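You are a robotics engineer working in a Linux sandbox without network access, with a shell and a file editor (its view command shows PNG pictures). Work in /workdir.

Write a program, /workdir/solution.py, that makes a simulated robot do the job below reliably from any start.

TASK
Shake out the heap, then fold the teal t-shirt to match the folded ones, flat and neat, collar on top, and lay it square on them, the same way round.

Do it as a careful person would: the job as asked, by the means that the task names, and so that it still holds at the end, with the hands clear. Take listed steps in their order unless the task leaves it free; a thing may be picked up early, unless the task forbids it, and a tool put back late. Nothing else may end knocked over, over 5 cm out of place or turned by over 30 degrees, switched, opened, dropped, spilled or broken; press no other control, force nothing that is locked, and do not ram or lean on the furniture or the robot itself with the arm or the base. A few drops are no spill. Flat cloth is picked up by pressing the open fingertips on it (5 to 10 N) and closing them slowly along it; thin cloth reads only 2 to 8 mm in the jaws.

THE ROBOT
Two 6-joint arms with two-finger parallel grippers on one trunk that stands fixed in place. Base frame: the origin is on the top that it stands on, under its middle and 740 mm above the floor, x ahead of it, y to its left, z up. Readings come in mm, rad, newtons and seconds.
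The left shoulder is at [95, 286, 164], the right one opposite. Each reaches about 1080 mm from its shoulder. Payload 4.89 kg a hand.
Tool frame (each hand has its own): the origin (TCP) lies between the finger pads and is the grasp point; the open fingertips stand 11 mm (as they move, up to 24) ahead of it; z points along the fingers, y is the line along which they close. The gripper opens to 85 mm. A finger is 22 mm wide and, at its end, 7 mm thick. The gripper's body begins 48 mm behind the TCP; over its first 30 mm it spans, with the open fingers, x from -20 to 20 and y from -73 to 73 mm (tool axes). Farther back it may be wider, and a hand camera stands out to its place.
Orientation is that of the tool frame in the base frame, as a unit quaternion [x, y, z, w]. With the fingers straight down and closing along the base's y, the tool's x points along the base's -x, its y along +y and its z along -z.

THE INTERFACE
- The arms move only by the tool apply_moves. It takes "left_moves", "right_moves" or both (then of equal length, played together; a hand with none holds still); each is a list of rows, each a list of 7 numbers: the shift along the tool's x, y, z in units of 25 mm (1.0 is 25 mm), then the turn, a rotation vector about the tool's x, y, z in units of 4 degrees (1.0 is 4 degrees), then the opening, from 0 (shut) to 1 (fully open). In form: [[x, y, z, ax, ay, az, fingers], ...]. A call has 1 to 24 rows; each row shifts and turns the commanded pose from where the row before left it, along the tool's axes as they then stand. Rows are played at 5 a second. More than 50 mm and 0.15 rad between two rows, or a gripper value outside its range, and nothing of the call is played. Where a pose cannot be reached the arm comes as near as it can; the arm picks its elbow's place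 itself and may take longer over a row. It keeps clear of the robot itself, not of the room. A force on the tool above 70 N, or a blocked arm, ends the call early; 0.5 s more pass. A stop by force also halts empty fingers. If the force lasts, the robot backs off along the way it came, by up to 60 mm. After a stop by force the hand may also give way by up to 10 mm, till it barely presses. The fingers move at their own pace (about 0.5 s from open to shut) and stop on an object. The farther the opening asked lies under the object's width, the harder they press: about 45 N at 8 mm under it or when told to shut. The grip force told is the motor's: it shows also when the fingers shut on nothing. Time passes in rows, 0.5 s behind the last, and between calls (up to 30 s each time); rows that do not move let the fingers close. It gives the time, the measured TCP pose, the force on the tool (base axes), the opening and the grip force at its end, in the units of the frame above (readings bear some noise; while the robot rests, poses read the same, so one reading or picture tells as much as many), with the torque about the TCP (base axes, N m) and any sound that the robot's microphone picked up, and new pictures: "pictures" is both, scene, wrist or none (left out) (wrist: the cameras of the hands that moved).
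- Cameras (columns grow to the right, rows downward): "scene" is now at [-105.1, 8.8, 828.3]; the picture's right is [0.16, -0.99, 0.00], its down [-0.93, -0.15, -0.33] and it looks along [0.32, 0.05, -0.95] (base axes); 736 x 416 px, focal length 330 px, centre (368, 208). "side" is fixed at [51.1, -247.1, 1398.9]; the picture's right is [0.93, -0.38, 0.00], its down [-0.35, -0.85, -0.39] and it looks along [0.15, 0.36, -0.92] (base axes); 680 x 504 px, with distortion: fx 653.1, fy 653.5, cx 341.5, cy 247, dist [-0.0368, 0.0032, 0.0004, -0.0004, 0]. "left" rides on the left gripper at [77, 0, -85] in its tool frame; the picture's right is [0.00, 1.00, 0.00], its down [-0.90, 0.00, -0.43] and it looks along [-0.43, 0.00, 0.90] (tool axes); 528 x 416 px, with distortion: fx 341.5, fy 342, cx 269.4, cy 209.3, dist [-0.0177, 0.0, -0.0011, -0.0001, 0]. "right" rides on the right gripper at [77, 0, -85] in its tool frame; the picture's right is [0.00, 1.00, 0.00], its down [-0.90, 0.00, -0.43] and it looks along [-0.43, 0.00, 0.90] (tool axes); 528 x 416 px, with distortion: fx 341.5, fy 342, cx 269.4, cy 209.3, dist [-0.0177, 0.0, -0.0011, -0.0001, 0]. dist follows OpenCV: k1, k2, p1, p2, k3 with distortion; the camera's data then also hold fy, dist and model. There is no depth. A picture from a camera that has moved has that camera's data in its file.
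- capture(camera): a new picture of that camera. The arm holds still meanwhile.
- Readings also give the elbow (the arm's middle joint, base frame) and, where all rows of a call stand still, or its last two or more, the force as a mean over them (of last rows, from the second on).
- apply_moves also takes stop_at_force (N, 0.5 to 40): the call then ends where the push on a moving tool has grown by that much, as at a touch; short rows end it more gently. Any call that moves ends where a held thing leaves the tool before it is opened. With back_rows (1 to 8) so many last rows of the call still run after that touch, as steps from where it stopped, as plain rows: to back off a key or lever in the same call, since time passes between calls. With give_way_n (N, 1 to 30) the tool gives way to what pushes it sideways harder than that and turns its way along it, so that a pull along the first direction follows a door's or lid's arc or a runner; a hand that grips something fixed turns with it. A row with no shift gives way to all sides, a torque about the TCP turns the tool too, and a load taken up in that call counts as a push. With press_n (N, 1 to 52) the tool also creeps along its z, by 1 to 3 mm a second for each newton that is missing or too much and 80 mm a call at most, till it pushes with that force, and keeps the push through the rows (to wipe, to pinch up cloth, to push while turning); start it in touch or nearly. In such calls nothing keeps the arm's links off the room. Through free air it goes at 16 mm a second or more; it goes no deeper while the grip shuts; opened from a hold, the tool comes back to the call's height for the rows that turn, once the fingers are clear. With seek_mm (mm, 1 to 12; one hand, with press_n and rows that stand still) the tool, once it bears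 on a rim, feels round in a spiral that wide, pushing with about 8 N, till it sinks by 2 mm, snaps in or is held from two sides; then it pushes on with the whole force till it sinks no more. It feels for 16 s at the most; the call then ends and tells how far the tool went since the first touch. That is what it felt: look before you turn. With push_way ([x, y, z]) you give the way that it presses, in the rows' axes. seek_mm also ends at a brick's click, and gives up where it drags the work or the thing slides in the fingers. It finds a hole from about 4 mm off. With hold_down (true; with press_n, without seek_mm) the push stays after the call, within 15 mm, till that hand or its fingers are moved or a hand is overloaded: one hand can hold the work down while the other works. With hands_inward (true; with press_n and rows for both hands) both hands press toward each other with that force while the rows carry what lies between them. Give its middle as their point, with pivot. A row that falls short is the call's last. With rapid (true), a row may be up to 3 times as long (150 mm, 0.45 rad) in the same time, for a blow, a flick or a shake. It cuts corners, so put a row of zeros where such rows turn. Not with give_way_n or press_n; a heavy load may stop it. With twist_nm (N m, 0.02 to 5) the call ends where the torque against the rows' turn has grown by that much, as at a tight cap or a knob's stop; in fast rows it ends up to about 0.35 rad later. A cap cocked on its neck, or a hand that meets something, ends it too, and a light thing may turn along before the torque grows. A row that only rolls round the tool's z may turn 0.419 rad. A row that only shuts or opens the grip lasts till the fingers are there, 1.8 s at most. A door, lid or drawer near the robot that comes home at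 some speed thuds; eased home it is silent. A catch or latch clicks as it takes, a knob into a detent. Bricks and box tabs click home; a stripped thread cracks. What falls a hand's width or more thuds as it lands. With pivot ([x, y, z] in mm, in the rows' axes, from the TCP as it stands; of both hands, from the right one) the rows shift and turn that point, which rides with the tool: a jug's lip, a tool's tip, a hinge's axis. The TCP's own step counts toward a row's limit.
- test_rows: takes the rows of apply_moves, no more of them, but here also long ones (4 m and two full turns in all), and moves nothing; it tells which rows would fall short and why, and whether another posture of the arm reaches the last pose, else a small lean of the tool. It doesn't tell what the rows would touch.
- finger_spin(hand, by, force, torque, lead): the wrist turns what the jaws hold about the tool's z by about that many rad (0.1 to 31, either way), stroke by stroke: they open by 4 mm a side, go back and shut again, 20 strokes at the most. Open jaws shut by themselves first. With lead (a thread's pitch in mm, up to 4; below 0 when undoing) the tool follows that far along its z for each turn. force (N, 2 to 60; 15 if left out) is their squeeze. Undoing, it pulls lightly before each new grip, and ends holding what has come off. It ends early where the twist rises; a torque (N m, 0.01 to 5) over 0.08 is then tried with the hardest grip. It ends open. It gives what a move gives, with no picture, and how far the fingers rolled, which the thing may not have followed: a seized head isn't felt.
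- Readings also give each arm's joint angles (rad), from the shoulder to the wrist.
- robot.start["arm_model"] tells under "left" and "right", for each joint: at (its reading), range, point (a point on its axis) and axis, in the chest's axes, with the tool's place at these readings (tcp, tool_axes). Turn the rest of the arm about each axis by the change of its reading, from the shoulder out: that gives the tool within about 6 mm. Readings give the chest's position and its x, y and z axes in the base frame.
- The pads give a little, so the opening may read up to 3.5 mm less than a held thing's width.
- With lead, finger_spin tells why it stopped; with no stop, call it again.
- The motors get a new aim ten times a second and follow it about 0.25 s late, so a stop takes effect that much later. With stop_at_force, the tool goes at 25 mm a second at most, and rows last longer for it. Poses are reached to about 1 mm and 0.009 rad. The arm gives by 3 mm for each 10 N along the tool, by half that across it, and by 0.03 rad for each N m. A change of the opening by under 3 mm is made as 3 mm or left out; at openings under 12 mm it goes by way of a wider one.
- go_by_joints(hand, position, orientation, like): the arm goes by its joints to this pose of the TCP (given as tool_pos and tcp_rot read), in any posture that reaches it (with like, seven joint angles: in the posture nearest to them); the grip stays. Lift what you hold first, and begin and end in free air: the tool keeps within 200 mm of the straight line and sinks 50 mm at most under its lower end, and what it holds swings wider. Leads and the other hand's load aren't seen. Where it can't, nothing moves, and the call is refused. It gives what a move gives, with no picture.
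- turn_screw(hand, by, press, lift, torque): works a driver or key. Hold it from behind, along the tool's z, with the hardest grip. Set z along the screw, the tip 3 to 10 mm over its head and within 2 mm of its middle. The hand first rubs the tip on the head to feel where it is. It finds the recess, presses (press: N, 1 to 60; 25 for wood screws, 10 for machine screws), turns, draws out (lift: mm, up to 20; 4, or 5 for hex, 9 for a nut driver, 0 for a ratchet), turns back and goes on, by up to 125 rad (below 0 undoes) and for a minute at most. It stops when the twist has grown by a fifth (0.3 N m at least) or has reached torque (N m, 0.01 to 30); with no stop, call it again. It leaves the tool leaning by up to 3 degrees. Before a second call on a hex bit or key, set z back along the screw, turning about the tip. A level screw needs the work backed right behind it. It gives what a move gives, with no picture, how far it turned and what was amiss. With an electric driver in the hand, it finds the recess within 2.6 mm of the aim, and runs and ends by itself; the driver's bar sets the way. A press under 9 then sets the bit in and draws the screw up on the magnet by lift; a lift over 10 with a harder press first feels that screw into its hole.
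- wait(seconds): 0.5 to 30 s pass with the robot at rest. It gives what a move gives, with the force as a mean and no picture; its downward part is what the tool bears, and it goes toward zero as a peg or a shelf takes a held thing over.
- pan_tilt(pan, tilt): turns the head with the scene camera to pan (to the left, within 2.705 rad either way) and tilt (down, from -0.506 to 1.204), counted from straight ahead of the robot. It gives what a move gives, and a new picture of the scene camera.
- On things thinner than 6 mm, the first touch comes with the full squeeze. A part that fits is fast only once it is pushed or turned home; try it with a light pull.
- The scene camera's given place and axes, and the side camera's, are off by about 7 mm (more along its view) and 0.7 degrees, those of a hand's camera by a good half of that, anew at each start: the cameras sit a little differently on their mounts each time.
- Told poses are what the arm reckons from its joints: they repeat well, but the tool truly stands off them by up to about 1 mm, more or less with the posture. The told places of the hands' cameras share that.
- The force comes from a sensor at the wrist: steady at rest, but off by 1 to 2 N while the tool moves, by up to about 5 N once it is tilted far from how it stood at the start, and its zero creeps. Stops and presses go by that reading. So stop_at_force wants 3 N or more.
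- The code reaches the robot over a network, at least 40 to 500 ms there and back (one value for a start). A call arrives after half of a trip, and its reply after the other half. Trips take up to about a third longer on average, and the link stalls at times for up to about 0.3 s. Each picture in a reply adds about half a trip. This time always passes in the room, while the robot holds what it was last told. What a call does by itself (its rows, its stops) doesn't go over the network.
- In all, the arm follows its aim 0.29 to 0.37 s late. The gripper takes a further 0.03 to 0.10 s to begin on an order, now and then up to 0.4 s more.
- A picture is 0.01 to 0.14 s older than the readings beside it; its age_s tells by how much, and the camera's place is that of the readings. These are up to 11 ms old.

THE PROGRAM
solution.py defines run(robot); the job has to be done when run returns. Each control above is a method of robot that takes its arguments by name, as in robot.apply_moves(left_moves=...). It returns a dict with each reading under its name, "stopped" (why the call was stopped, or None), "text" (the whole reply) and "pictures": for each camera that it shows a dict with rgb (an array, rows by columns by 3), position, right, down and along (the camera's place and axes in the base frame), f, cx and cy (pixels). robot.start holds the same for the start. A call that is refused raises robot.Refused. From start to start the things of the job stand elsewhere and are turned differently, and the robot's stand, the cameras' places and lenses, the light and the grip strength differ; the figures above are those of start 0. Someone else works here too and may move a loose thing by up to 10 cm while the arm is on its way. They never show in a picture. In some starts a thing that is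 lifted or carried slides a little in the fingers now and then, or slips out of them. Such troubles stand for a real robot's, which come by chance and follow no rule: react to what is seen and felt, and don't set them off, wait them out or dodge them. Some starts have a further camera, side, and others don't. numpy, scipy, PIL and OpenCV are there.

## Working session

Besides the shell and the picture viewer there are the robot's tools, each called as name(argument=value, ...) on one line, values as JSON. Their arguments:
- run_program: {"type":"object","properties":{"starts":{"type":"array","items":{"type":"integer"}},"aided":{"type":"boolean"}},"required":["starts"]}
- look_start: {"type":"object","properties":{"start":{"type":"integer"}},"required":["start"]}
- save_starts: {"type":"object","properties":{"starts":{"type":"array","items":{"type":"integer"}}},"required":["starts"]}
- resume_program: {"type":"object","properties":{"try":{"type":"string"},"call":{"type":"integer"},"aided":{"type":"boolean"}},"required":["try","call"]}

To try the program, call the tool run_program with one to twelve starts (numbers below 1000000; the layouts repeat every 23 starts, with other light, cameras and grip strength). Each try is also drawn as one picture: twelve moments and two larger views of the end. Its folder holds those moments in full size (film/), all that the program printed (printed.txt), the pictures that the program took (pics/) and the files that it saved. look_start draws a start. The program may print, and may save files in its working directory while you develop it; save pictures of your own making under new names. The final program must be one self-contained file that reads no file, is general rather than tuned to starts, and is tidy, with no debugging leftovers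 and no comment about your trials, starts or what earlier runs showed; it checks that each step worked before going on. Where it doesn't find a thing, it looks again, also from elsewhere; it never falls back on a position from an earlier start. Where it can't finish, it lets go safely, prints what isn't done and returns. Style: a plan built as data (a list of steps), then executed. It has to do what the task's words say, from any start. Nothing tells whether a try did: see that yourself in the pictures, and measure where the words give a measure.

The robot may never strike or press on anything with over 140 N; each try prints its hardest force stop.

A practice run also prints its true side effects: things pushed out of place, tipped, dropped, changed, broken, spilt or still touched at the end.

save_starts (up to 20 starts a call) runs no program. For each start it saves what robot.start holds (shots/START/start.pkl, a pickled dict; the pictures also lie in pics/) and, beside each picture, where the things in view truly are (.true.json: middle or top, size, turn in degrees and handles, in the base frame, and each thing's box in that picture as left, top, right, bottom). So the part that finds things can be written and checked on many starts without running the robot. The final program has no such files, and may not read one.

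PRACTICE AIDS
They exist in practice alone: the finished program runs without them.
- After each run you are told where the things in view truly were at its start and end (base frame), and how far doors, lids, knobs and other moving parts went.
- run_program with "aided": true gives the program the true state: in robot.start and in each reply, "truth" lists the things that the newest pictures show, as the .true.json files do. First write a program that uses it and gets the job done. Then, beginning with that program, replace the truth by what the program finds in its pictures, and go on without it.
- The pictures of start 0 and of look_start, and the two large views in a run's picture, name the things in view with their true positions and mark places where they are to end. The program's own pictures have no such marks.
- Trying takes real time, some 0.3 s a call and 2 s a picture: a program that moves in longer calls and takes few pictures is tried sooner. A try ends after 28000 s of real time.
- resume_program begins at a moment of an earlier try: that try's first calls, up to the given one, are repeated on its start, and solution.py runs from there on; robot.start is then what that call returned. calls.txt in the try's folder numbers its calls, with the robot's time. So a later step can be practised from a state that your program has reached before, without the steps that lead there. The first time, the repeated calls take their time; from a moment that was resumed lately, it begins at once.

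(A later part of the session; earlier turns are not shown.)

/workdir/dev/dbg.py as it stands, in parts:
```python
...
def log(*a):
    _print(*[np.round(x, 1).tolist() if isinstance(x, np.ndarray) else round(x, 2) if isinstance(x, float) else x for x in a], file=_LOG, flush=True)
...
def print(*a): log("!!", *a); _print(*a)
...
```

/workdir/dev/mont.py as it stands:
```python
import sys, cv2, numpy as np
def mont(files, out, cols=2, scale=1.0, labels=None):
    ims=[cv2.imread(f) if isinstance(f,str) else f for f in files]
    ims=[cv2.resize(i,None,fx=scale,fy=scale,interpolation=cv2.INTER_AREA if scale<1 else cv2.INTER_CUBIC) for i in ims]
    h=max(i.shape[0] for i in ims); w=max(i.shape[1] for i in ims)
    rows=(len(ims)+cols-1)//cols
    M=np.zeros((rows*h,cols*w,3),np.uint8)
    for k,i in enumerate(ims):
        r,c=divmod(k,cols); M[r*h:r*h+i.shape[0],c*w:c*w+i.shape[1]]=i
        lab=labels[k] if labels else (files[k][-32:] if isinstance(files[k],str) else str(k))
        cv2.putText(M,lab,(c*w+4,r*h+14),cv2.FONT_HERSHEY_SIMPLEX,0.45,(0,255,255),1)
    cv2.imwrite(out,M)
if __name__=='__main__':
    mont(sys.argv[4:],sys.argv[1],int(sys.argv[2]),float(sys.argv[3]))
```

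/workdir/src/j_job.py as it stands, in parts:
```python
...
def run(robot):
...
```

View /workdir/dev/a.png

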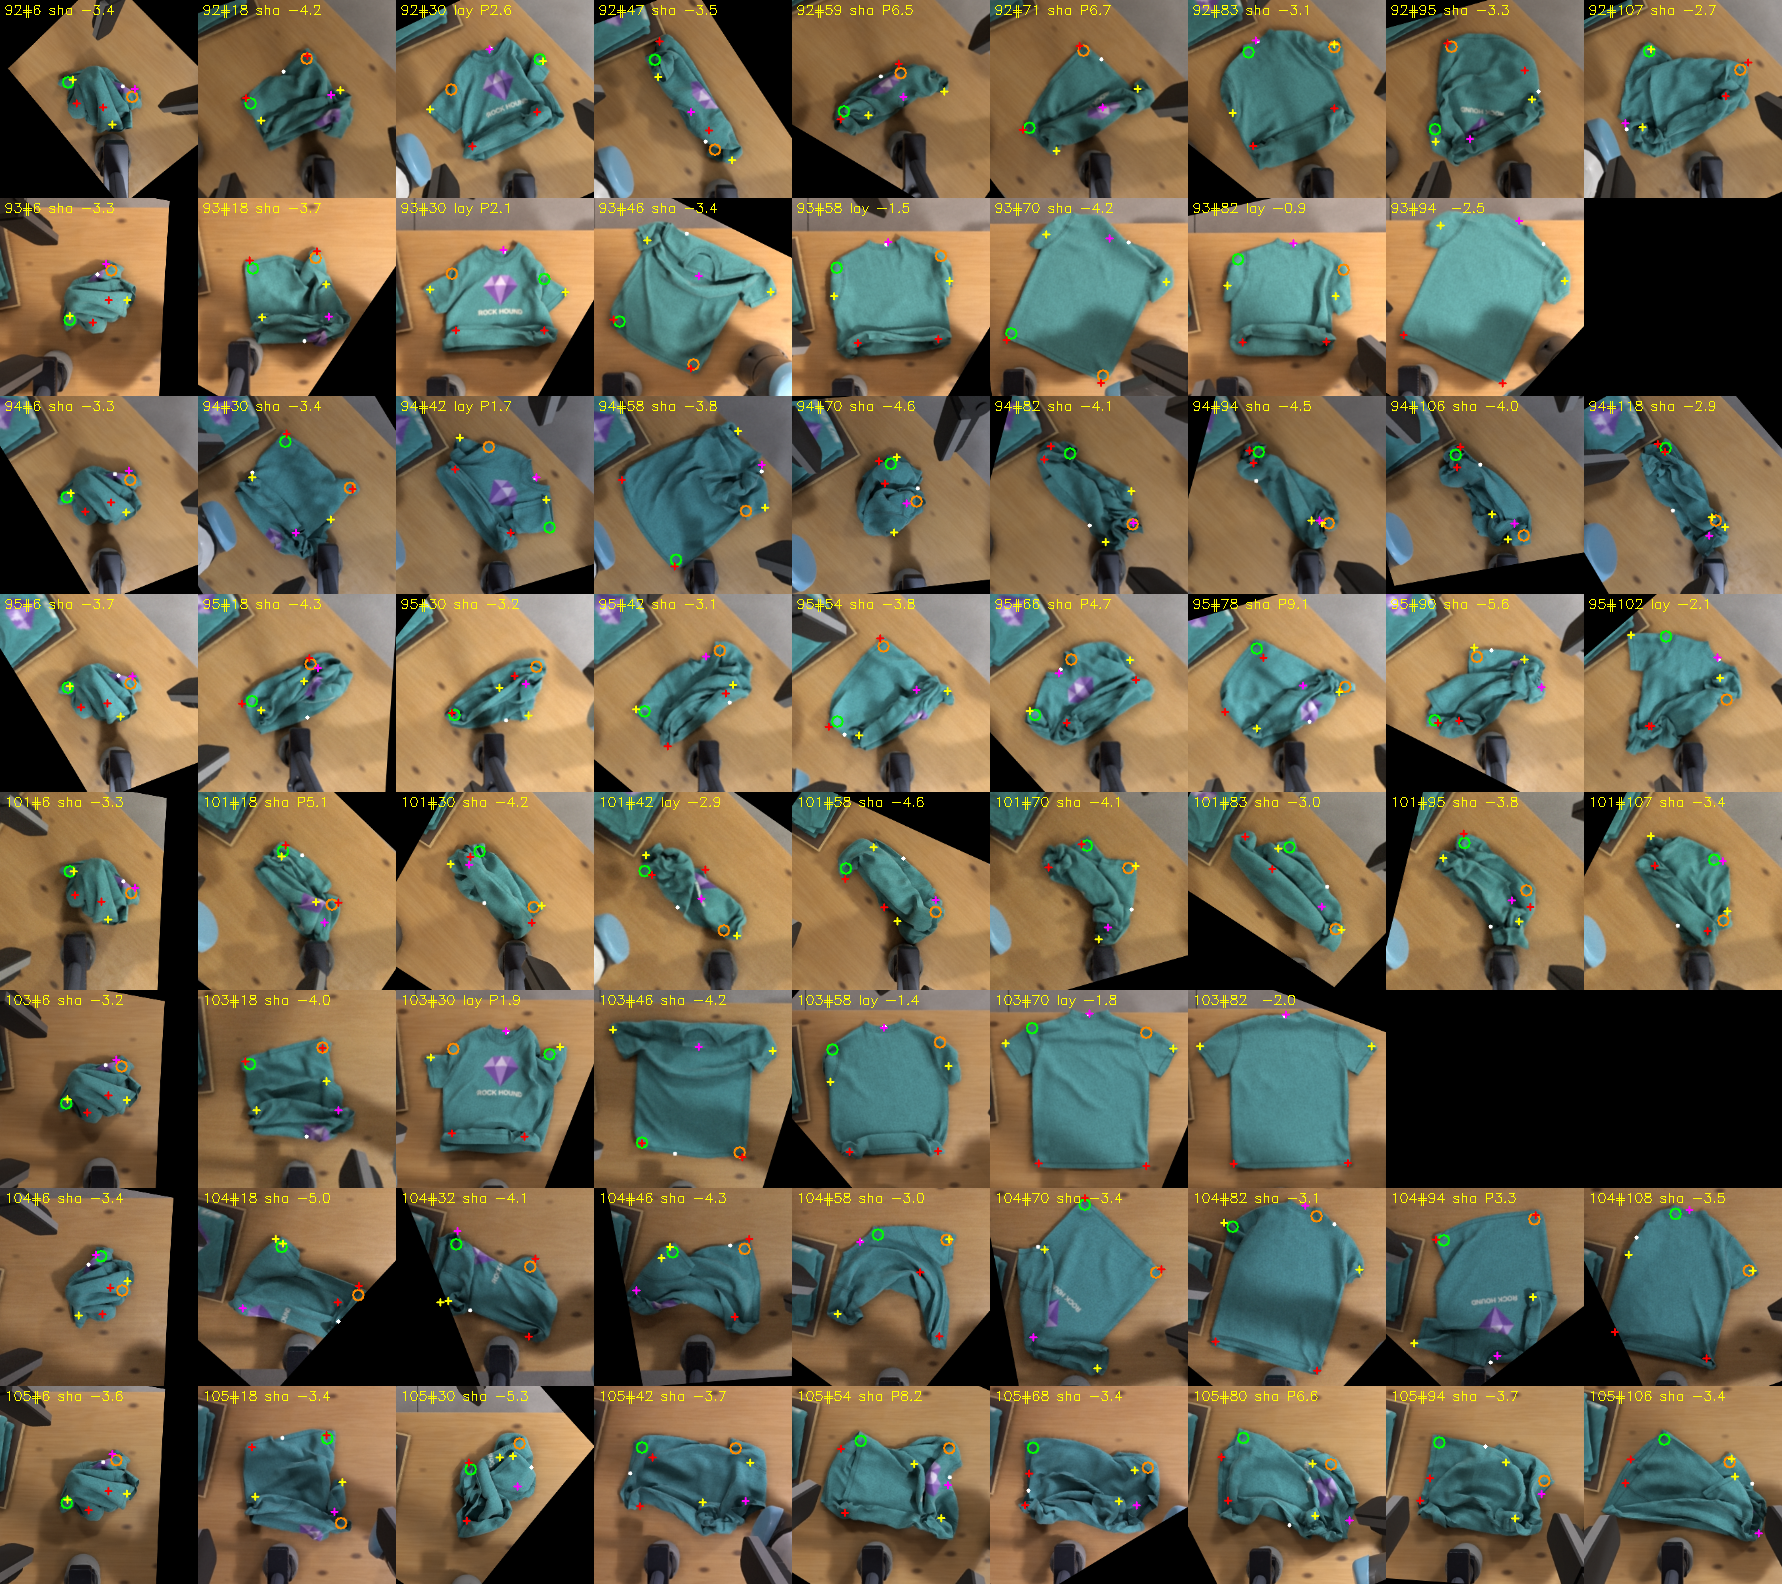

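```bash
cd /workdir; sed -n 175,270p dev/old1/j_job.py; sed -n 1,75p dev/old1/i_ways.py
```

```text
                    return {hand: poses[hand][1:]}
        raise Trouble("the arms cannot reach the shirt")

    def take_far_tip(self):
        """Lets the shirt hang from the holding hand and pinches its lowest tip with the other."""
        holder, free = self.holder, OTHER[self.holder]
        way, landing = trail_way(self.lane, holder, -0.8 * SIDE[holder], 500 if self.at_corner else 400)
        poses = self.plan_held({holder: way}, TURNS_ROUND)[holder]
        self.go({holder: poses[:2]}, speed=450, rest=3)
        self.go({holder: poses[2:]})
        self.check_hold([holder])
        top = self.tip(holder)
        toward = unit(top[:2] - landing)
        keep_off = joined(self.keep_off, (top[None], at(top[:2] - 60 * toward, 40)[None], np.array([45.0])))
        for _ in range(2):
            view = self.look(landing - 20 * toward + rim(np.array([130, 130]), 65), hands=(free,), keep_off=keep_off)
            sight = Sight(view, self.cloth_in(view, landing))
            offsets = sight.line - top[:2]
            clear = sample(depth_in(view.seen), sight.line) > 10
            score = np.where(clear & (offsets @ toward < -50), norm(offsets) + 25 * bends(sight.line, 24.0), -np.inf)
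            for _ in range(3):
                tip = sight.line[np.argmax(score)]
                grip, yaw = sight.grip_at(tip), bearing(top[:2] - tip) + np.pi / 2
                turns = [turn for turn in TURNS_ROUND if self.site.takes_pinch(grip, perp(heading(yaw + turn)), PINCH_OPENING)]
                if turns and np.isfinite(score.max()):
                    _, poses = self.site.plan([[(at(grip, z), yaw, (0, 0)) for z in (6, 130)]], [turns], (free,), self.postures())
                    if poses:
                        return self.pinch(poses, others={}, keep_off=keep_off)
                score = np.where(norm(sight.line - tip) < 30, -np.inf, score)
        raise Trouble("no tip of the shirt can be taken")

    def find_corners(self):
        """Goes from tip to tip until the hands hold two opposite corners."""
        if not self.at_corner:
            lift = self.take_far_tip()
            self.grip({self.holder: 1.0})
            self.go(lift, speed=300)
            self.travel({self.holder: ASIDE[self.holder]})
            self.holder, self.at_corner = OTHER[self.holder], True
        self.go(self.take_far_tip(), speed=300)

    def lay_open(self):
        ways = {hand: opening_way(self.lane, SIDE[hand], self.yaw(hand)) for hand in HANDS}
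        poses = self.plan_held(ways, TURNS_ROUND)
        self.go({hand: stops[:1] for hand, stops in poses.items()}, speed=350)
        self.put({hand: stops[1:] for hand, stops in poses.items()}, 240)

    def pick_corners(self, sight):
        """Picks out corners from which the shirt will hang with its front the right way."""
        local = self.lane.local(sight.line)
        near = local[local[:, 0] < local[:, 0].min() + 60]
        if np.ptp(near[:, 1]) > 290 and np.ptp(local[:, 0]) > 270:
            crossed, way = sight.ink() > 300, -1
        else:
            crossed, way = area(sight.view.purple & sight.cloth) < 1500, 1
        points = {side: sight.line[np.argmax(local @ [way, side])] for side in (1, -1)}
        neck = sight.line[find_neck(sight.line)[0]]
        self.corners = [(hand, sight.grip_at(points[side]), self.lane.angle)
                        for side in sorted(points, key=lambda side: -norm(points[side] - neck))
                        for hand in HANDS if (SIDE[hand] != side) == crossed]

    def shake_out(self):
        """Takes the shirt by its shoulders, shakes it and lays it face down."""
        sight = self.see(self.lane(resampled(np.vstack([LANE_EDGE, LANE_EDGE[:1]]), 70) * 1.15))
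        printed = find_print(sight.view, sight.cloth)
        neck, sureness = find_neck(sight.line, printed) if printed else (0, -1.0)
        if sureness < -0.5:
            self.pick_corners(sight)
            raise Spoilt("the shoulders do not show")
        self.lay_by_shoulders(sight, neck, -1, SHOULDER_ARC)

    def lay_by_shoulders(self, sight, neck, sense, arc):
        for arc in (arc, arc - 18, arc - 36):
            spots = [(neck + side * sense * int(arc / CELL)) % len(sight.line) for side in (1, -1)]
            grips = [sight.line[spot] + 8 * perp(sight.tangent(spot)) for spot in spots]
            if all(self.site.takes_pinch(grip, perp(sight.tangent(spot)), PINCH_OPENING) for grip, spot in zip(grips, spots)):
                half_span = min(0.94 * arc, norm(grips[0] - grips[1]) / 2 + 8)
                ways, turns, hands = shoulder_ways(self.site, grips, [bearing(sight.tangent(spot)) for spot in spots], self.bed, half_span)
                _, poses = self.site.plan(ways, turns, hands)
                if poses:
                    break
        else:
            self.pick_corners(sight)
            raise Spoilt("the shoulders cannot be taken")
        poses = self.pinch(poses)
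        self.go({hand: stops[:-BED_STATIONS] for hand, stops in poses.items()}, speed=350)
        self.check_hold(HANDS)
        self.shake(HANDS, at(90 * self.bed.axes[0], 30))
        self.shift({hand: at(36 * SIDE[hand] * self.bed.axes[1], 0) for hand in HANDS}, stop_at_force=3, speed=40)
        self.check_hold(HANDS)
        half_span = norm(self.tip("left") - self.tip("right")) / 2 - 3
        laid = {}
        for hand, way in zip(HANDS, ways):
            planned = way[-BED_STATIONS:]
            actual = bed_way(self.site, self.bed, SIDE[hand], 0.0, half_span)
            laid[hand] = [(place + new[0] - old[0], axes) for (place, axes), new, old in zip(poses[hand][-BED_STATIONS:], actual, planned)]


# ---------------------------------------------------------------- the ways that the job needs

PINCH_OPENING, PINCH_FORCE = 42.0, 7.0
HANG_HEIGHT, TRAIL_HEIGHT, CORNER_SPAN = 590.0, 235.0, 430.0
SHAKE_MIDDLE, SHAKE_HEIGHT = np.array([270.0, -30.0]), 510.0
FOLD_LINE, FOLD_LEAN = 104.0, 0.6
EDGE_TURNS, TURNS_ROUND = (0.0, 0.35, -0.35), (0.0, 0.8, -0.8, 1.57)
BED_STATIONS, STACK_OPENING = 6, 38.0


def corner_turns(sense):
    """A corner may be pinched across either of its edges, or between them."""
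    return tuple(sense * np.pi / 4 * np.arange(3))


def inward(frame, side, size):
    """A lean that keeps the wrist of the hand on that side of a frame away from the other hand."""
    return size * np.array([0.3, -side]) @ frame.axes


def trail_way(lane, hand, yaw, length):
    """Hangs the shirt from one hand and lets it down aslant, so that its lowest tip lies out by itself."""
    toward = np.array([0.3, 0.95 * SIDE[hand]]) @ lane.axes
    landing, above = lane([-10, 0]) - 60 * toward, length + 70
    stops = ((0, 400, 0.2), (-70, HANG_HEIGHT, 0.4), (-70, above, 0.35), (length - TRAIL_HEIGHT, TRAIL_HEIGHT, 0.3))
    return [(at(landing + far * toward, z), yaw, inward(lane, SIDE[hand], size)) for far, z, size in stops], landing


def lay_way(frame, side, yaw, first, last, half_span):
    """Lays cloth that hangs from two hands down along a frame, from first to last."""
    drop = last - first + 20
    return [(at(frame([first + share * (last - first), side * half_span]), z), yaw, inward(frame, side, size) - back * frame.axes[0])
            for share, z, size, back in ((0, drop + 10, 0.2, 0), (0.45, 0.4 * drop, 0.2, 0), (1, 14, 0.05, 0.5))]


def leaving(way, toward):
    """A way with a last station that draws the opened fingers off the cloth."""
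    tip, yaw, lean = way[-1]
    return way + [(tip + at(25 * toward, 65), yaw, lean)]


def opening_way(lane, side, yaw):
    """Lays down the shirt that hangs by two opposite corners."""
    return leaving([(at(lane([-40, side * 190]), 390), yaw, inward(lane, side, 0.3)),
                    *lay_way(lane, side, yaw, -150, 150, CORNER_SPAN / 2)], lane.axes[0])


def swung(start, end, half_span, z, side, yaw):
    """Stations that carry a hand from one frame to another, at a fixed span from its fellow."""
    turn = wrap(end.angle - start.angle)
    frames = [(Frame(start.origin + share * (end.origin - start.origin), start.angle + share * turn), share * turn)
              for share in np.linspace(0, 1, 2 + int(abs(turn) / 0.6))]
    return [(at(frame([0, side * half_span]), z), yaw + turned, inward(frame, side, 0.25)) for frame, turned in frames]


def bed_way(site, bed, side, yaw, half_span):
    """Lays the shirt that hangs by its shoulders on its bed; what comes beyond the table's edge is let down."""
    way = lay_way(bed, side, yaw, -232, 251 - 0.43 * half_span, half_span)
    tip, yaw, lean = way[-1]
    beyond = max(0.0, -sample(site.table, tip) - 45)
    return [(at(bed([-130, side * half_span]), SHAKE_HEIGHT), *way[0][1:]),
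            *leaving(way + [(tip - at(0.3 * beyond * bed.axes[0], 0.8 * beyond), yaw, lean)], bed.axes[0])]


def shoulder_ways(site, grips, yaws, bed, half_span):
    """From pinching the shoulders, the left one first, to the place for shaking and on to the bed."""
    start = Frame(np.mean(grips, 0), bearing(grips[0] - grips[1]) - np.pi / 2)
    high, ways = Frame(SHAKE_MIDDLE, start.angle), []
    for side, grip, yaw in zip((1, -1), grips, yaws):
        square = yaw + wrap(2 * (start.angle + np.pi / 2 - yaw)) / 2
        carried = swung(high, Frame(SHAKE_MIDDLE, bed.angle), half_span - 12, SHAKE_HEIGHT, side, square)
        ways.append([(at(grip, 6), yaw, (0, 0)), (at(grip, 130), yaw, inward(start, side, 0.1)),
                     ((at(grip, 130) + carried[0][0]) / 2, square, carried[0][2]), *carried,
```

```bash
cd /workdir; export OMP_NUM_THREADS=1; cat dev/lib.py; cat dev/oshow.py | head -40; ls runs/012_start11 runs/009_start11 | head -80; grep -c . runs/012_start11/log.txt; sed -n 1,60p runs/012_start11/log.txt | cut -c1-190
```

```text
import glob,sys,pickle,json
sys.path.insert(0,'/workdir/dev')
exec(''.join(open(f).read() for f in sorted(glob.glob('/workdir/src/[a-y]_*.py'))))
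PILES = {0: (539.0, 343.0, 25.0), 1: (312.0, 255.0, 102.0), 2: (428.0, 330.0, 32.0), 3: (432.0, 304.0, 36.0), 4: (279.0, 285.0, 88.0), 5: (193.0, 215.0, 87.0), 6: (168.0, -214.0, -101.0), 7: (459.0, 195.0, 27.0), 8: (516.0, 322.0, 38.0), 9: (521.0, 280.0, 58.0), 10: (334.0, 252.0, 72.0), 11: (391.0, 395.0, 98.0), 12: (320.0, 317.0, 77.0), 13: (359.0, 317.0, 79.0), 14: (311.0, 369.0, 66.0), 15: (435.0, 225.0, 52.0), 16: (356.0, 333.0, 96.0), 17: (433.0, 185.0, 43.0), 18: (310.0, 472.0, 111.0), 19: (483.0, 198.0, 49.0), 20: (370.0, 362.0, 115.0), 21: (345.0, 370.0, 66.0), 22: (182.0, -212.0, -98.0)}
def pile_of(n): x,y,a=PILES[n%23]; return Frame((x,y),np.radians(a-90))
from mont import mont
class _R: pass
def load(f,z=4.0):
    p=pickle.load(open(f,'rb')); r=_R(); r.start=p['state']; return View(p,robot_cover(Hands(r),f.split('_')[-1][:-4],p),z)
def px(P): return np.round((np.asarray(P)[...,:2]-CORNER)[...,::-1]/CELL).astype(np.int32)
def draw(im,P,col=(0,0,255),closed=True): cv2.polylines(im,[px(P)],closed,col,1)
def crop(im,x0,x1,y0,y1):
    (a,b),(c,d)=px([[x0,y0],[x1,y1]]); return im[max(b,0):d,max(a,0):c][::-1,::-1].copy()
def edge(im,m,col): cv2.drawContours(im,cv2.findContours(m.astype(np.uint8),cv2.RETR_LIST,cv2.CHAIN_APPROX_NONE)[0],-1,col,1)
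def site_of(n):
    import os
    f=f'/workdir/runs/014_start{n}/p002_scene.pkl'
    if os.path.exists(f): v=load(f,0.)
    else:
        s=pickle.load(open(f'/workdir/shots/{n}/start.pkl','rb')); r=_R(); r.start=s; p=s['pictures']['scene']; v=View(p,robot_cover(Hands(r),'scene',p),0.)
    return v,find_table(v),pile_of(n)
def dataset(pat=''):
    import re
    un=lambda b:np.unpackbits(b)[:GRID.shape[0]*GRID.shape[1]].reshape(GRID.shape[:2])>0
    for key,d in pickle.load(open('/tmp/data.pkl','rb')).items():
        if d is None or not re.search(pat,key): continue
        v=View.__new__(View); v.__dict__.update(d['view']); v.rgb=cv2.imdecode(v.rgb,1)
        for k in ('teal','purple','wood','seen'): setattr(v,k,un(getattr(v,k)))
        yield key,v,un(d['cloth']),d['truth']
import sys,glob,pickle,cv2,re,os
sys.path.insert(0,'/workdir/dev')
from mont import mont; from util import *
# usage: oshow.py cols res x0,x1,y0,y1 run:calls ...
cols,res=int(sys.argv[1]),float(sys.argv[2]); x0,x1,y0,y1=map(float,sys.argv[3].split(',')); ims=[];labs=[]
for spec in sys.argv[4:]:
    run,calls=spec.split(':')
    for d in sorted(glob.glob('/workdir/runs/'+run)):
        fs=sorted(glob.glob(d+'/p[0-9]*.pkl')); sel=[]
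        for c in calls.split(','):
            if c.startswith('-'): sel+=fs[int(c):][:1]; continue
            m=re.match(r'(\d+)(?:-(\d+))?([a-z]*)',c); a=int(m[1]); b=int(m[2] or a)
            sel+=[f for f in fs if a<=int(os.path.basename(f)[1:4])<=b and m[3] in os.path.basename(f)[4:]]
        for f in sel:
            p=pickle.load(open(f,'rb')); im=ortho(p,float(os.environ.get('Z',5)),x0,x1,y0,y1,res)
            T=p['state'].get('truth') or []
            for t in (T if isinstance(T,list) else T['things']):
                if t['name']=='teal t-shirt':
                    for k,P in enumerate(t['own_corners']+[t['neck']]):
                        cv2.drawMarker(im,(int((y1-P[1])/res),int((x1-P[0])/res)),[(0,0,255),(0,0,255),(0,255,255),(0,255,255),(255,0,255)][k],cv2.MARKER_CROSS,10,1)
            ims.append(im); labs.append(os.path.basename(d)+' '+os.path.basename(f)[1:-4])
mont(ims,'/workdir/dev/a.png',cols,1,labs)
runs/009_start11:
calls.txt
film
film.png
log.txt
p005_scene.pkl
p007_scene.pkl
p014_scene.pkl
p016_scene.pkl
p026_right.pkl
p032_scene.pkl
pics
printed.txt
solution.py

runs/012_start11:
calls.txt
film
film.png
log.txt
p005_scene.pkl
p007_scene.pkl
p014_scene.pkl
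p016_scene.pkl
p025_left.pkl
p036_left.pkl
p050_left.pkl
p058_right.pkl
p064_scene.pkl
p070_left.pkl
pics
printed.txt
solution.py
99
variant 0 0
#1 t=1.6 real=1 cpu=0.5 apply_moves  travel<to_diagonal | l [256, 0, 120] F[0.5, -0.2, 1.0] w38.1 | r [520, -330, 300] F[0.3, 0.0, 0.2] w85.1
#2 t=2.8 real=10 cpu=0.5 apply_moves  go<shift<to_diagonal | l [255, 0, 61] F[0.4, 0.0, 2.2] w38.1
#3 t=4.9 real=43 cpu=0.5 apply_moves  grip<to_diagonal | l [255, 0, 61] F[0.3, -0.2, 2.3] w4.5
#4 t=7.1 real=69 cpu=0.6 apply_moves  go<carry<to_diagonal | l [330, -109, 609] F[1.6, -0.4, -0.3] w3.8
#5 t=8.6 real=80 cpu=0.6 pan_tilt  corners<to_diagonal
     truth [[320.0, -199.0, 400.0], [357.0, -194.0, 470.0], [417.0, -201.0, 252.0], [273.0, -152.0, 197.0]] neck [368.0, -65.0, 215.0] open 0.12 top 603.0
length 393.0
#6 t=11.6 real=118 cpu=0.6 apply_moves  go<carry<to_diagonal | l [390, 78, 213] F[1.9, -0.1, 0.1] w3.5
#7 t=12.9 real=151 cpu=0.6 pan_tilt  corners<to_diagonal
     truth [[351.0, -48.0, 45.0], [413.0, -9.0, 73.0], [402.0, -149.0, 2.0], [273.0, -143.0, 1.0]] neck [362.0, -56.0, 1.0] open 0.21 top 206.0
#8 t=14.8 real=196 cpu=0.7 apply_moves  travel<pinch<to_diagonal | r [276, -135, 78] F[-0.8, -1.0, -0.2] w45.1
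#9 t=16.0 real=224 cpu=0.7 apply_moves  go<pinch<to_diagonal | r [276, -135, 28] F[0.0, 0.2, -0.2] w45.1
#10 t=22.2 real=364 cpu=0.8 apply_moves  pinch<to_diagonal | r [276, -135, 25] F[0.4, -2.3, 10.6] w6.1
#11 t=23.7 real=389 cpu=0.8 apply_moves  to_diagonal | l [391, 78, 213] F[0.5, -0.7, 0.3] w85.1 | r [275, -136, 158] F[-0.1, -0.3, -0.5] w5.8
#12 t=25.1 real=401 cpu=0.8 apply_moves  travel<to_diagonal | l [500, 319, 331] F[0.7, -0.3, 0.0] w85.1
#13 t=27.1 real=424 cpu=0.8 apply_moves  go<carry<to_diagonal | r [330, -13, 609] F[-0.4, 0.6, -1.4] w5.8
#14 t=28.4 real=433 cpu=0.8 pan_tilt  corners<to_diagonal
     truth [[348.0, -9.0, 265.0], [413.0, 37.0, 99.0], [281.0, 12.0, 124.0], [328.0, -7.0, 587.0]] neck [326.0, -50.0, 357.0] open 0.11 top 612.0
length 491.0
#15 t=30.9 real=452 cpu=0.9 apply_moves  go<carry<to_diagonal | r [391, -199, 312] F[-0.1, 0.5, -0.8] w5.8
#16 t=32.2 real=462 cpu=0.9 pan_tilt  corners<to_diagonal
     truth [[368.0, -100.0, 5.0], [404.0, 18.0, 2.0], [274.0, 20.0, 1.0], [390.0, -195.0, 289.0]] neck [402.0, -192.0, 48.0] open 0.22 top 313.0
#17 t=34.2 real=476 cpu=0.9 apply_moves  travel<pinch<to_diagonal | l [407, 11, 78] F[0.8, 0.1, 0.7] w45.1
#18 t=35.4 real=487 cpu=0.9 apply_moves  go<pinch<to_diagonal | l [406, 10, 31] F[0.5, 0.0, 7.1] w45.4
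#19 t=38.5 real=527 cpu=0.9 apply_moves  pinch<to_diagonal | l [406, 10, 34] F[-0.2, -1.0, 7.7] w9.0
#20 t=40.5 real=550 cpu=0.9 apply_moves  go<carry<to_diagonal | l [328, 135, 398] F[0.5, -2.4, 0.3] w8.0 | r [328, -256, 402] F[0.2, 1.6, -0.8] w5.8
#21 t=43.8 real=585 cpu=1.0 apply_moves  go<carry<lay | l [530, 128, 34] F[-1.1, -1.1, 5.6] w7.7 | r [529, -250, 32] F[-0.9, 1.4, 1.9] w5.8
#22 t=45.4 real=601 cpu=1.0 apply_moves  grip<release<to_diagonal | l [529, 128, 34] F[0.9, 0.8, 1.2] w33.6 | r [529, -250, 32] F[-0.3, 0.6, 1.6] w33.6
#23 t=46.6 real=609 cpu=1.0 apply_moves  go<shift<release | l [552, 130, 138] F[1.1, 0.3, 1.0] w33.6 | r [552, -252, 136] F[-1.1, 0.6, 0.7] w33.6
#24 t=48.6 real=611 cpu=1.1 apply_moves  travel<look<look | l [406, -50, 446] F[0.8, -0.7, 0.2] w85.1 | r [501, -470, 300] F[0.1, 0.3, 0.2] w85.1
#25 t=48.6 real=612 cpu=1.1 capture left view<look<look
     truth [[336.0, 16.0, 2.0], [488.0, 147.0, 2.0], [303.0, 188.0, 10.0], [538.0, -251.0, 15.0]] neck [340.0, -83.0, 5.0] open 0.49 top 48.0
area 84972.0
spots [(array([315.57497871,  76.25193208]), -2.02155148807557), (array([ 463.57758482, -206.75792616]), -0.6058270728840033)]
#26 t=51.9 real=614 cpu=1.2 apply_moves  travel<pinch | l [315, 77, 78] F[0.9, 0.2, 0.7] w41.6 | r [465, -207, 78] F[-0.2, 0.3, 0.0] w42.2
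#27 t=53.1 real=617 cpu=1.2 apply_moves  go<pinch | l [316, 76, 28] F[0.8, -0.8, 0.6] w41.9 | r [464, -207, 28] F[-0.5, 0.0, -0.4] w42.2
#28 t=59.3 real=676 cpu=1.2 apply_moves  pinch | l [317, 75, 26] F[1.7, -1.1, 7.2] w4.8 | r [464, -207, 26] F[0.6, -0.9, 5.2] w3.2
#29 t=61.7 real=698 cpu=1.3 apply_moves  go<carry | l [329, 89, 518] F[0.6, -0.2, -0.2] w4.5 | r [331, -208, 519] F[-0.4, -0.1, -0.3] w3.2
#30 t=64.7 real=719 cpu=1.3 apply_moves  shake | l [329, 89, 518] F[2.5, -0.1, 0.5] w4.5 | r [331, -208, 519] F[0.2, 0.8, -0.9] w3.2
#31 t=66.8 real=735 cpu=1.3 apply_moves  go<shift | l [329, 116, 518] F[2.1, -0.6, 0.1] w3.2 | r [331, -235, 519] F[-0.1, 0.0, -1.1] w3.2 STOP stopped in row 6 (left hand): the force on the 
span 318.06 338.13
#32 t=71.2 real=771 cpu=1.3 apply_moves  go<carry<lay | l [554, 107, 34] F[0.2, -0.7, 0.5] w3.2 | r [556, -227, 33] F[-0.8, 0.9, 1.6] w3.2
#33 t=72.4 real=779 cpu=1.3 apply_moves  grip<release | l [554, 107, 34] F[0.4, -0.3, 0.6] w33.9 | r [556, -227, 33] F[-1.0, 1.1, 1.9] w33.9
#34 t=73.8 real=786 cpu=1.3 apply_moves  go<shift<release | l [578, 110, 138] F[0.5, 0.0, 1.3] w33.9 | r [578, -230, 138] F[-1.2, 0.4, 1.2] w33.9
#35 t=76.3 real=790 cpu=1.4 apply_moves  travel<look<look | l [416, -57, 419] F[0.1, 1.1, 0.2] w85.1 | r [500, -469, 301] F[0.3, 0.5, -0.1] w84.8
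#36 t=76.3 real=791 cpu=1.4 capture left view<look<look
     truth [[150.0, -217.0, 3.0], [146.0, 105.0, 5.0], [493.0, 194.0, 4.0], [508.0, -297.0, 3.0]] neck [598.0, -54.0, -3.0] open 0.94 top 27.0
area 168652.0
fit [373.4, -51.2] 0.01 3.804916
grips [array([ 69.09133913, 212.59742351]), array([-205.20360005,  162.8525747 ])]
cost 0.06 ['right', 'left']
#37 t=78.9 real=793 cpu=1.6 apply_moves  travel<take<side_fold | l [172, -217, 82] F[0.5, -0.1, 0.6] w41.9 | r [445, -264, 77] F[-0.4, -0.1, -0.1] w41.9
#38 t=79.9 real=793 cpu=1.7 apply_moves  go<take<side_fold | l [172, -217, 74] F[0.4, -0.3, 1.5] w41.9 | r [445, -264, 66] F[0.2, -0.1, 0.6] w41.9
#39 t=81.9 real=795 cpu=1.7 apply_moves  take<side_fold<fold_all | l [172, -217, 66] F[0.0, 0.3, 1.1] w0.0 | r [445, -264, 61] F[0.1, 0.3, 0.4] w0.0
#40 t=84.7 real=800 cpu=1.7 apply_moves  go<side_fold<fold_all | l [169, -93, 34] F[1.1, -0.5, 2.0] w0.0 | r [442, -41, 35] F[0.5, -0.8, 0.7] w0.0
#41 t=86.4 real=808 cpu=1.7 apply_moves  go<letgo<side_fold | l [169, -93, 34] F[1.9, -1.6, 3.5] w33.6 | r [442, -40, 34] F[0.3, -0.6, 1.2] w33.9
#42 t=87.6 real=814 cpu=1.7 apply_moves  go<letgo<side_fold | l [168, -68, 99] F[1.9, -0.4, 1.0] w33.9 | r [442, -17, 98] F[-0.7, -0.2, 0.9] w33.9
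grips [array([ 60.83394134, 203.91321394]), array([-209.79314208,  158.38173807])]
cost 0.06 ['right', 'left']
```

```bash
cd /workdir; export OMP_NUM_THREADS=1; python3 - <<'E'
import glob,re,os,subprocess
specs=[]
for d in sorted(glob.glob('runs/012_*')):
    L=open(d+'/log.txt').read().splitlines(); n=[int(re.match(r'#(\d+)',l)[1]) for l in L if re.match(r'#\d+ .*capture (left|right)',l)]
    specs.append(os.path.basename(d)+':'+','.join(map(str,n[:2])))
print(specs)
subprocess.run(['python3','dev/oshow.py','8','2.8','80,680,-340,280']+specs)
E
```

```text
['012_start11:25,36', '012_start12:25,36', '012_start14:25,36', '012_start20:25,36', '012_start34:25,36', '012_start35:25,36', '012_start37:25,36', '012_start4:25,36', '012_start43:25,36', '012_start57:25,36', '012_start58:25,36', '012_start60:25,36']
```

View /workdir/dev/a.png

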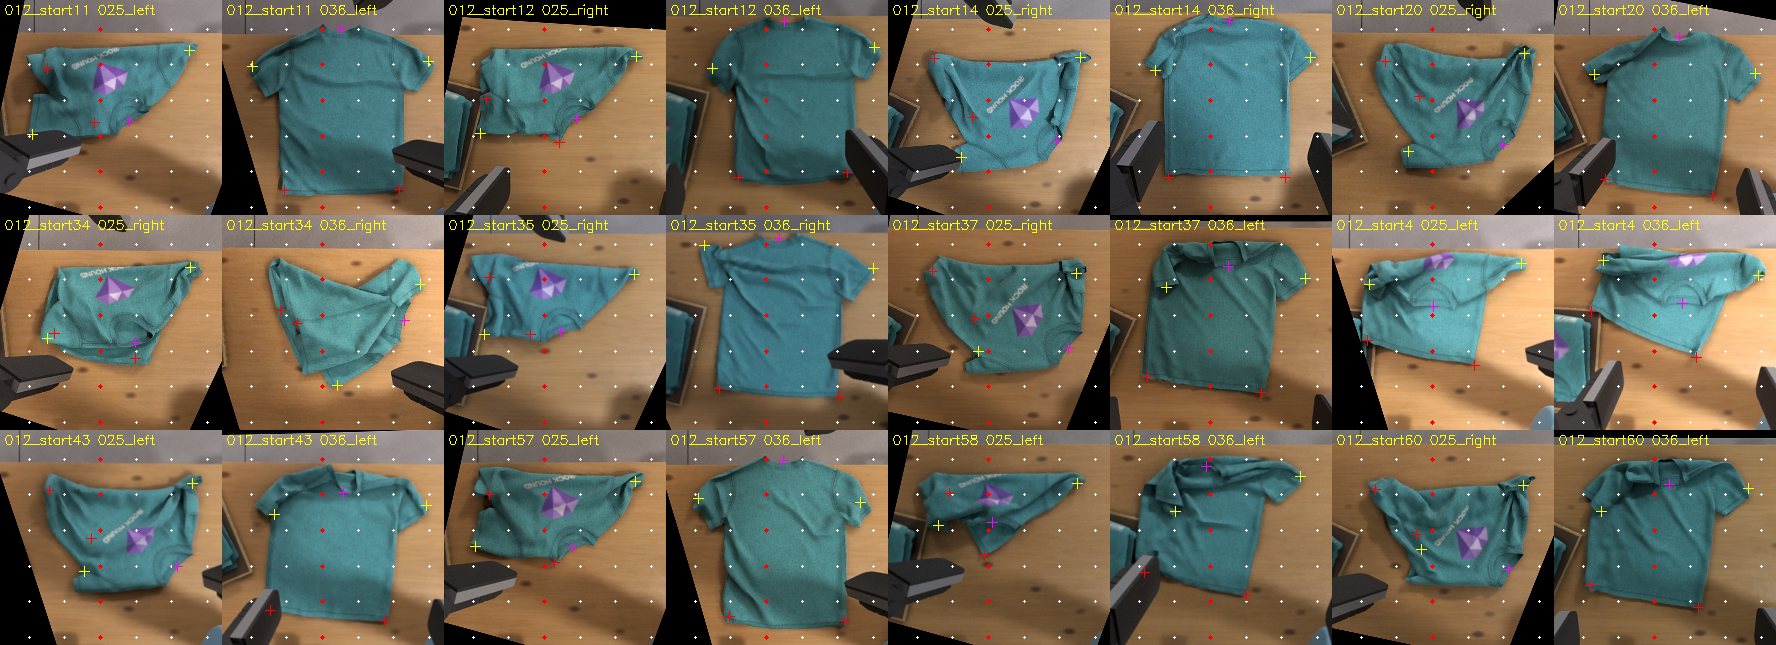

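```bash
cd /workdir; awk '/^#30 /,/^#47 /' runs/017_start92/log.txt | cut -c1-230; grep -h "plan_lift" runs/01[67]_*/log.txt | grep -c "\['"; grep -h "^!!" runs/017_*/log.txt | cut -c1-110 | sort | uniq -c | sort -rn
```

```text
#30 t=80.8 real=763 cpu=22 right look<see<lay_flat
     truth [[121.0, 141.0, 21.0], [225.0, -56.0, 24.0], [378.0, -74.0, 1.0], [233.0, 269.0, 1.0]] neck [414.0, 88.0, 2.0] open 0.5 top 52.0
     find_neck [415.  84.] misfit 2.6 print True
     plan_lift ([[384.0, -63.0], [292.0, 205.0]], (['right'], True))
#31 t=84.9 real=769 cpu=24  travel<pinch<take<lay_flat | l [230, 769, 309] F[0.5, 0.9, -0.7] w85.2 | r [291, 206, 47] F[0.0, 0.2, 0.9] w42.0
#32 t=85.8 real=773 cpu=24  pinch<take<lay_flat | r [293, 204, 6] F[0.4, -0.5, 0.7] w42.0
#33 t=88.6 real=797 cpu=24  pinch<take<lay_flat | r [292, 205, 5] F[-0.9, -1.6, 8.2] w3.6
#34 t=91.5 real=823 cpu=24  take<lay_flat | r [218, -93, 126] F[-0.1, 0.8, 0.1] w3.6
#35 t=94.8 real=852 cpu=24  travel<pinch<take<lay_flat | l [387, -62, 45] F[0.5, 0.6, -0.1] w42.0
#36 t=95.7 real=860 cpu=24  pinch<take<lay_flat | l [385, -63, 7] F[0.3, 0.3, 3.1] w42.0
#37 t=97.2 real=878 cpu=24  pinch<take<lay_flat | l [384, -63, 8] F[-1.6, 1.0, 8.2] w3.2
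#38 t=100.8 real=925 cpu=24  hang<lay_flat | l [378, 177, 516] F[-0.7, 0.5, -0.3] w2.8 | r [117, -7, 520] F[-0.1, 0.3, 0.6] w3.6
#39 t=103.4 real=947 cpu=24  hang<lay_flat | l [416, 204, 521] F[-0.8, 0.5, -0.6] w2.8 | r [78, -33, 520] F[0.9, 0.8, 0.9] w3.6
#40 t=106.5 real=977 cpu=24  hang<lay_flat | l [408, 197, 520] F[-0.4, -0.1, 0.0] w2.8 | r [86, -28, 520] F[0.4, 0.2, 0.7] w3.6
     hang 206
!! lay it face down: no room for the arms on this way
#41 t=110.1 real=1018 cpu=24  let_go | l [382, 167, 71] F[0.6, 0.5, 0.4] w2.8 | r [155, 9, 71] F[0.1, -0.5, 0.7] w3.6
#42 t=111.2 real=1028 cpu=24  grip<let_go | l [382, 168, 71] F[0.8, 0.8, 0.5] w42.8 | r [155, 9, 70] F[0.2, -0.7, 0.4] w42.4
#43 t=112.3 real=1039 cpu=24  shift<let_go | l [382, 168, 150] F[0.5, 0.9, -0.7] w42.8 | r [155, 9, 150] F[-0.1, -0.4, -0.3] w42.4
#44 t=116.2 real=1050 cpu=24  travel<see<lay_flat | l [229, 769, 311] F[1.0, 0.7, -0.2] w84.8 | r [232, -770, 308] F[-0.1, 0.1, 0.2] w85.2
#45 t=117.2 real=1052 cpu=24  head_view<see<lay_flat
     truth [[198.0, 34.0, 6.0], [469.0, 185.0, 6.0], [360.0, 188.0, 67.0], [107.0, -35.0, 1.0]] neck [254.0, 88.0, 27.0] open 0.25 top 77.0
#46 t=120.8 real=1057 cpu=24  travel<look<see<lay_flat | l [501, 471, 277] F[0.3, 1.3, -0.1] w84.8 | r [256, 121, 452] F[1.1, 0.5, -1.2] w85.2
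#47 t=120.8 real=1058 cpu=24 right look<see<lay_flat
8
     97 !! lay it face down: the shoulders do not show
      7 !! check that it lies flat: too little of the shirt is seen
      7 !! check that it lies flat: the shirt does not lie flat and face down
      5 !! Not done: lay it face down; check that it lies flat; fold the right side in; fold the left side in; fold it
      3 !! shake out the shirt: the cloth is not in the fingers
      2 !! lay it on the pile: the cloth is not in the fingers
      2 !! lay it face down: the shoulders cannot be taken
      2 !! lay it face down: no room for the arms on this way
      1 !! shake out the shirt: the arms have no room to spread the shirt
      1 !! lay it face down: an arm fell short
      1 !! Not done: lay it on the pile; check it on the pile
      1 !! Not done: check that it lies flat; fold the right side in; fold the left side in; fold it in half; lay it o
```

```bash
cd /workdir; export OMP_NUM_THREADS=1; cat dev/t4.py dev/planshow.py dev/mock.py; ls /tmp/*.pkl
```

```text
exec(open('/workdir/dev/lib.py').read())
import time
for n in map(int,sys.argv[1:]):
    v,table,G=site_of(n); site=Site(table,G); t=time.time(); lane=choose_lane(site); t1=time.time(); bed=choose_bed(site)
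    im=v.rgb[...,::-1].copy(); draw(im,G(CORNERS*BOARD_HALF),(0,0,255))
    if bed: draw(im,bed(EDGE),(0,255,255))
    if lane: draw(im,lane(np.vstack([LANE_EDGE,LANE_EDGE[::-1]*[1,-1]])),(255,255,255))
    f=lambda F:F and '%.0f %s'%(np.degrees(F.angle),F.origin.astype(int))
    print(n,'lane',f(lane),'bed',f(bed),'%.0f+%.0fs'%(t1-t,time.time()-t1),flush=True)
    pickle.dump((crop(im,-200,700,-500,500),'%d bed %s lane %s'%(n,f(bed),lane and round(np.degrees(lane.angle)))),open(f'/tmp/plan{n}.pkl','wb'))
    pickle.dump([F and (F.origin,F.angle) for F in (lane,bed)],open(f'/tmp/frames{n}.pkl','wb'))
import sys,pickle; sys.path.insert(0,'/workdir/dev')
from mont import mont
d=[pickle.load(open(f'/tmp/plan{n}.pkl','rb')) for n in sys.argv[1:]]
mont([a for a,b in d],'/workdir/dev/a.png',4,0.9,[b for a,b in d])
"""Stand-in for the robot with painted pictures: checks control flow and that calls are well formed."""
import os, runpy, time
exec(open('/workdir/dev/lib.py').read())
def texture(f):
    v=load(f); m=max(blobs(solid(v)),key=lambda b:area(b&(norm(GRID-[380,-60])<200))); return v.rgb,m
class Mock:
    class Refused(Exception): pass
    def __init__(s, n):
        s.start=pickle.load(open(f'/workdir/shots/{n}/start.pkl','rb')); s.st=dict(s.start); s.eyes=Eyes(s)
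        v,table,s.pile=site_of(n); s.bg=np.where((table>0)[...,None],np.uint8([170,125,80]),np.uint8([130,125,125]))
        m=solid(v)&~filled(s.pile(CORNERS*(PILE_HALF+45)))&(table>0); s.cloth=[(blobs(m)[0],(50,125,125))]
        s.D=texture('/workdir/runs/012_start14/p025_right.pkl'); s.sides=set(); s.cam=dict(s.start['pictures']['scene']); s.cpu=time.process_time()
    def out(s,**k): return {**s.st,'pictures':{},'stopped':None,**k}
    def frames(s):
        f=sys._getframe(); d={}
        while f: d.setdefault(f.f_code.co_name,f.f_locals); f=f.f_back
        return d
    def released(s):
        d=s.frames(); job=d['run']['job']; T=(50,125,125)
        if 'shake_out' in d:
            F=Frame(job.lane([-35,0]),job.lane.angle); m=filled(F(EDGE*[1,1])); P=F.local(GRID); m&=(P[...,0]>-130)&(job.site.posts>0)
            s.cloth=[(m,T)]+([(filled(F(GEM+[GEM_AT,0])),(120,70,170))] if int(os.environ.get('UP',1)) else [])
        elif 'lay_flat' in d: s.F=Frame(job.bed.origin+[4,-6],job.bed.angle+.03); s.sides=set(); s.cloth=[(filled(s.F(EDGE)),T)]
        elif 'fold_side' in d:
            s.sides.add(d['fold_side']['side']); E=EDGE.copy(); E[:,1]=np.clip(E[:,1],-107 if -1 in s.sides else -999,107 if 1 in s.sides else 999); s.cloth=[(filled(s.F(E)),T)]
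        elif 'fold_half' in d: s.cloth=[(filled(s.F(CORNERS*[117,107]+[117,0])),T)]
        elif 'stack' in d: s.cloth=[]
    def apply_moves(s,**k):
        lim=3 if k.get('rapid') else 1; opened=False
        for h in HANDS:
            rows=k.get(h+'_moves')
            if not rows: continue
            assert len(rows)<=24
            p=np.array(s.st[h+'_tool_pos'],float); R=Rotation.from_quat(s.st[h+'_tcp_rot']).as_matrix()
            for r in rows:
                r=np.array(r); assert norm(r[:3])*25<=50*lim and np.radians(norm(r[3:6])*4)<=0.15*lim and 0<=r[6]<=1, r
                p=p+R@r[:3]*25*(0.45 if 'stop_at_force' in k else 1); R=R@spin(np.radians(r[3:6]*4)*(0.45 if 'stop_at_force' in k else 1))
            q=inverse(h,p,R)[0]; opened|=s.st[h+'_width']<10 and rows[-1][6]>0
            s.st.update({h+'_tool_pos':p.tolist(),h+'_tcp_rot':Rotation.from_matrix(R).as_quat().tolist(),h+'_joint angles':np.insert(q,2,0).tolist(),h+'_width':max(4.5,85*rows[-1][6])})
            n=len(rows)
        s.st['clock']+=0.7+0.2*n
        if opened: s.released()
        return s.out(stopped='force' if 'stop_at_force' in k else None)
    def render(s,cam):
        d=s.frames()
        top=s.bg.copy()
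        for m,c in s.cloth: top[m]=c[m] if np.ndim(c)==3 else c
        pile=np.zeros_like(top); pile[filled(s.pile(CORNERS*PILE_HALF))]=(50,125,125); pile[filled(s.pile(GEM*[-1,1]+[35,0]))]=(120,70,170)
        h,w=cam['rgb'].shape[:2]; u,v=np.meshgrid(np.arange(w),np.arange(h)); cam={**cam,'dist':[0.]*5,'fy':cam['f']}
        ray=np.asarray(cam['along'])+((u-cam['cx'])/cam['f'])[...,None]*cam['right']+((v-cam['cy'])/cam['f'])[...,None]*cam['down']
        def at_z(im,z):
            P=cam['position']+ray*((z-cam['position'][2])/np.minimum(ray[...,2],-1e-3))[...,None]; c=((P[...,:2]-CORNER)/CELL).astype(np.float32)
            return cv2.remap(im,c[...,1],c[...,0],cv2.INTER_NEAREST)
        a,b=at_z(top,4),at_z(pile,45); cam['rgb']=np.where(b.any(-1,keepdims=True),b,a); return cam
    def capture(s,camera):
        m=s.eyes.mounts[camera]; p=np.array(s.st[camera+'_tool_pos']); R=Rotation.from_quat(s.st[camera+'_tcp_rot']).as_matrix()
        return s.out(pictures={camera:s.render({**m,'position':p+R@m['position'],**{k:R@m[k] for k in ('right','down','along')}})})
    def pan_tilt(s,pan,tilt):
        s.st['clock']+=1.4; a=np.array([np.cos(pan)*np.cos(tilt),np.sin(pan)*np.cos(tilt),-np.sin(tilt)]); r=np.array([np.sin(pan),-np.cos(pan),0])
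        return s.out(pictures={'scene':s.render({**s.cam,'position':np.array(s.cam['position']),'along':a,'right':r,'down':np.cross(a,r)})})
    def wait(s,seconds): s.st['clock']+=seconds; return s.out()
if __name__=='__main__':
  for n in map(int,sys.argv[1:]):
    d=f'/tmp/mock/m_start{n}'; os.system(f'rm -rf {d}'); os.makedirs(d); os.chdir(d); t=time.process_time(); M=Mock(n)
    runpy.run_path('/workdir/solution.py')['run'](M)
    print('==',n,'clock %.0f cpu %.0f'%(M.st['clock'],time.process_time()-t),flush=True)
/tmp/all.pkl
/tmp/data.pkl
/tmp/frames0.pkl
/tmp/frames1.pkl
/tmp/frames10.pkl
/tmp/frames11.pkl
/tmp/frames12.pkl
/tmp/frames13.pkl
/tmp/frames14.pkl
/tmp/frames15.pkl
/tmp/frames16.pkl
/tmp/frames17.pkl
/tmp/frames18.pkl
/tmp/frames19.pkl
/tmp/frames2.pkl
/tmp/frames20.pkl
/tmp/frames21.pkl
/tmp/frames22.pkl
/tmp/frames3.pkl
/tmp/frames4.pkl
/tmp/frames5.pkl
/tmp/frames6.pkl
/tmp/frames7.pkl
/tmp/frames8.pkl
/tmp/frames9.pkl
/tmp/plan0.pkl
/tmp/plan1.pkl
/tmp/plan10.pkl
/tmp/plan11.pkl
/tmp/plan12.pkl
/tmp/plan13.pkl
/tmp/plan14.pkl
/tmp/plan15.pkl
/tmp/plan16.pkl
/tmp/plan17.pkl
/tmp/plan18.pkl
/tmp/plan19.pkl
/tmp/plan2.pkl
/tmp/plan20.pkl
/tmp/plan21.pkl
/tmp/plan22.pkl
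/tmp/plan3.pkl
/tmp/plan4.pkl
/tmp/plan5.pkl
/tmp/plan6.pkl
/tmp/plan7.pkl
/tmp/plan8.pkl
/tmp/plan9.pkl
```

```bash
cd /workdir; python3 dev/planshow.py 0 2 3 7 8 9 10 15 17 19 5 6
```

```text
(no output)
```

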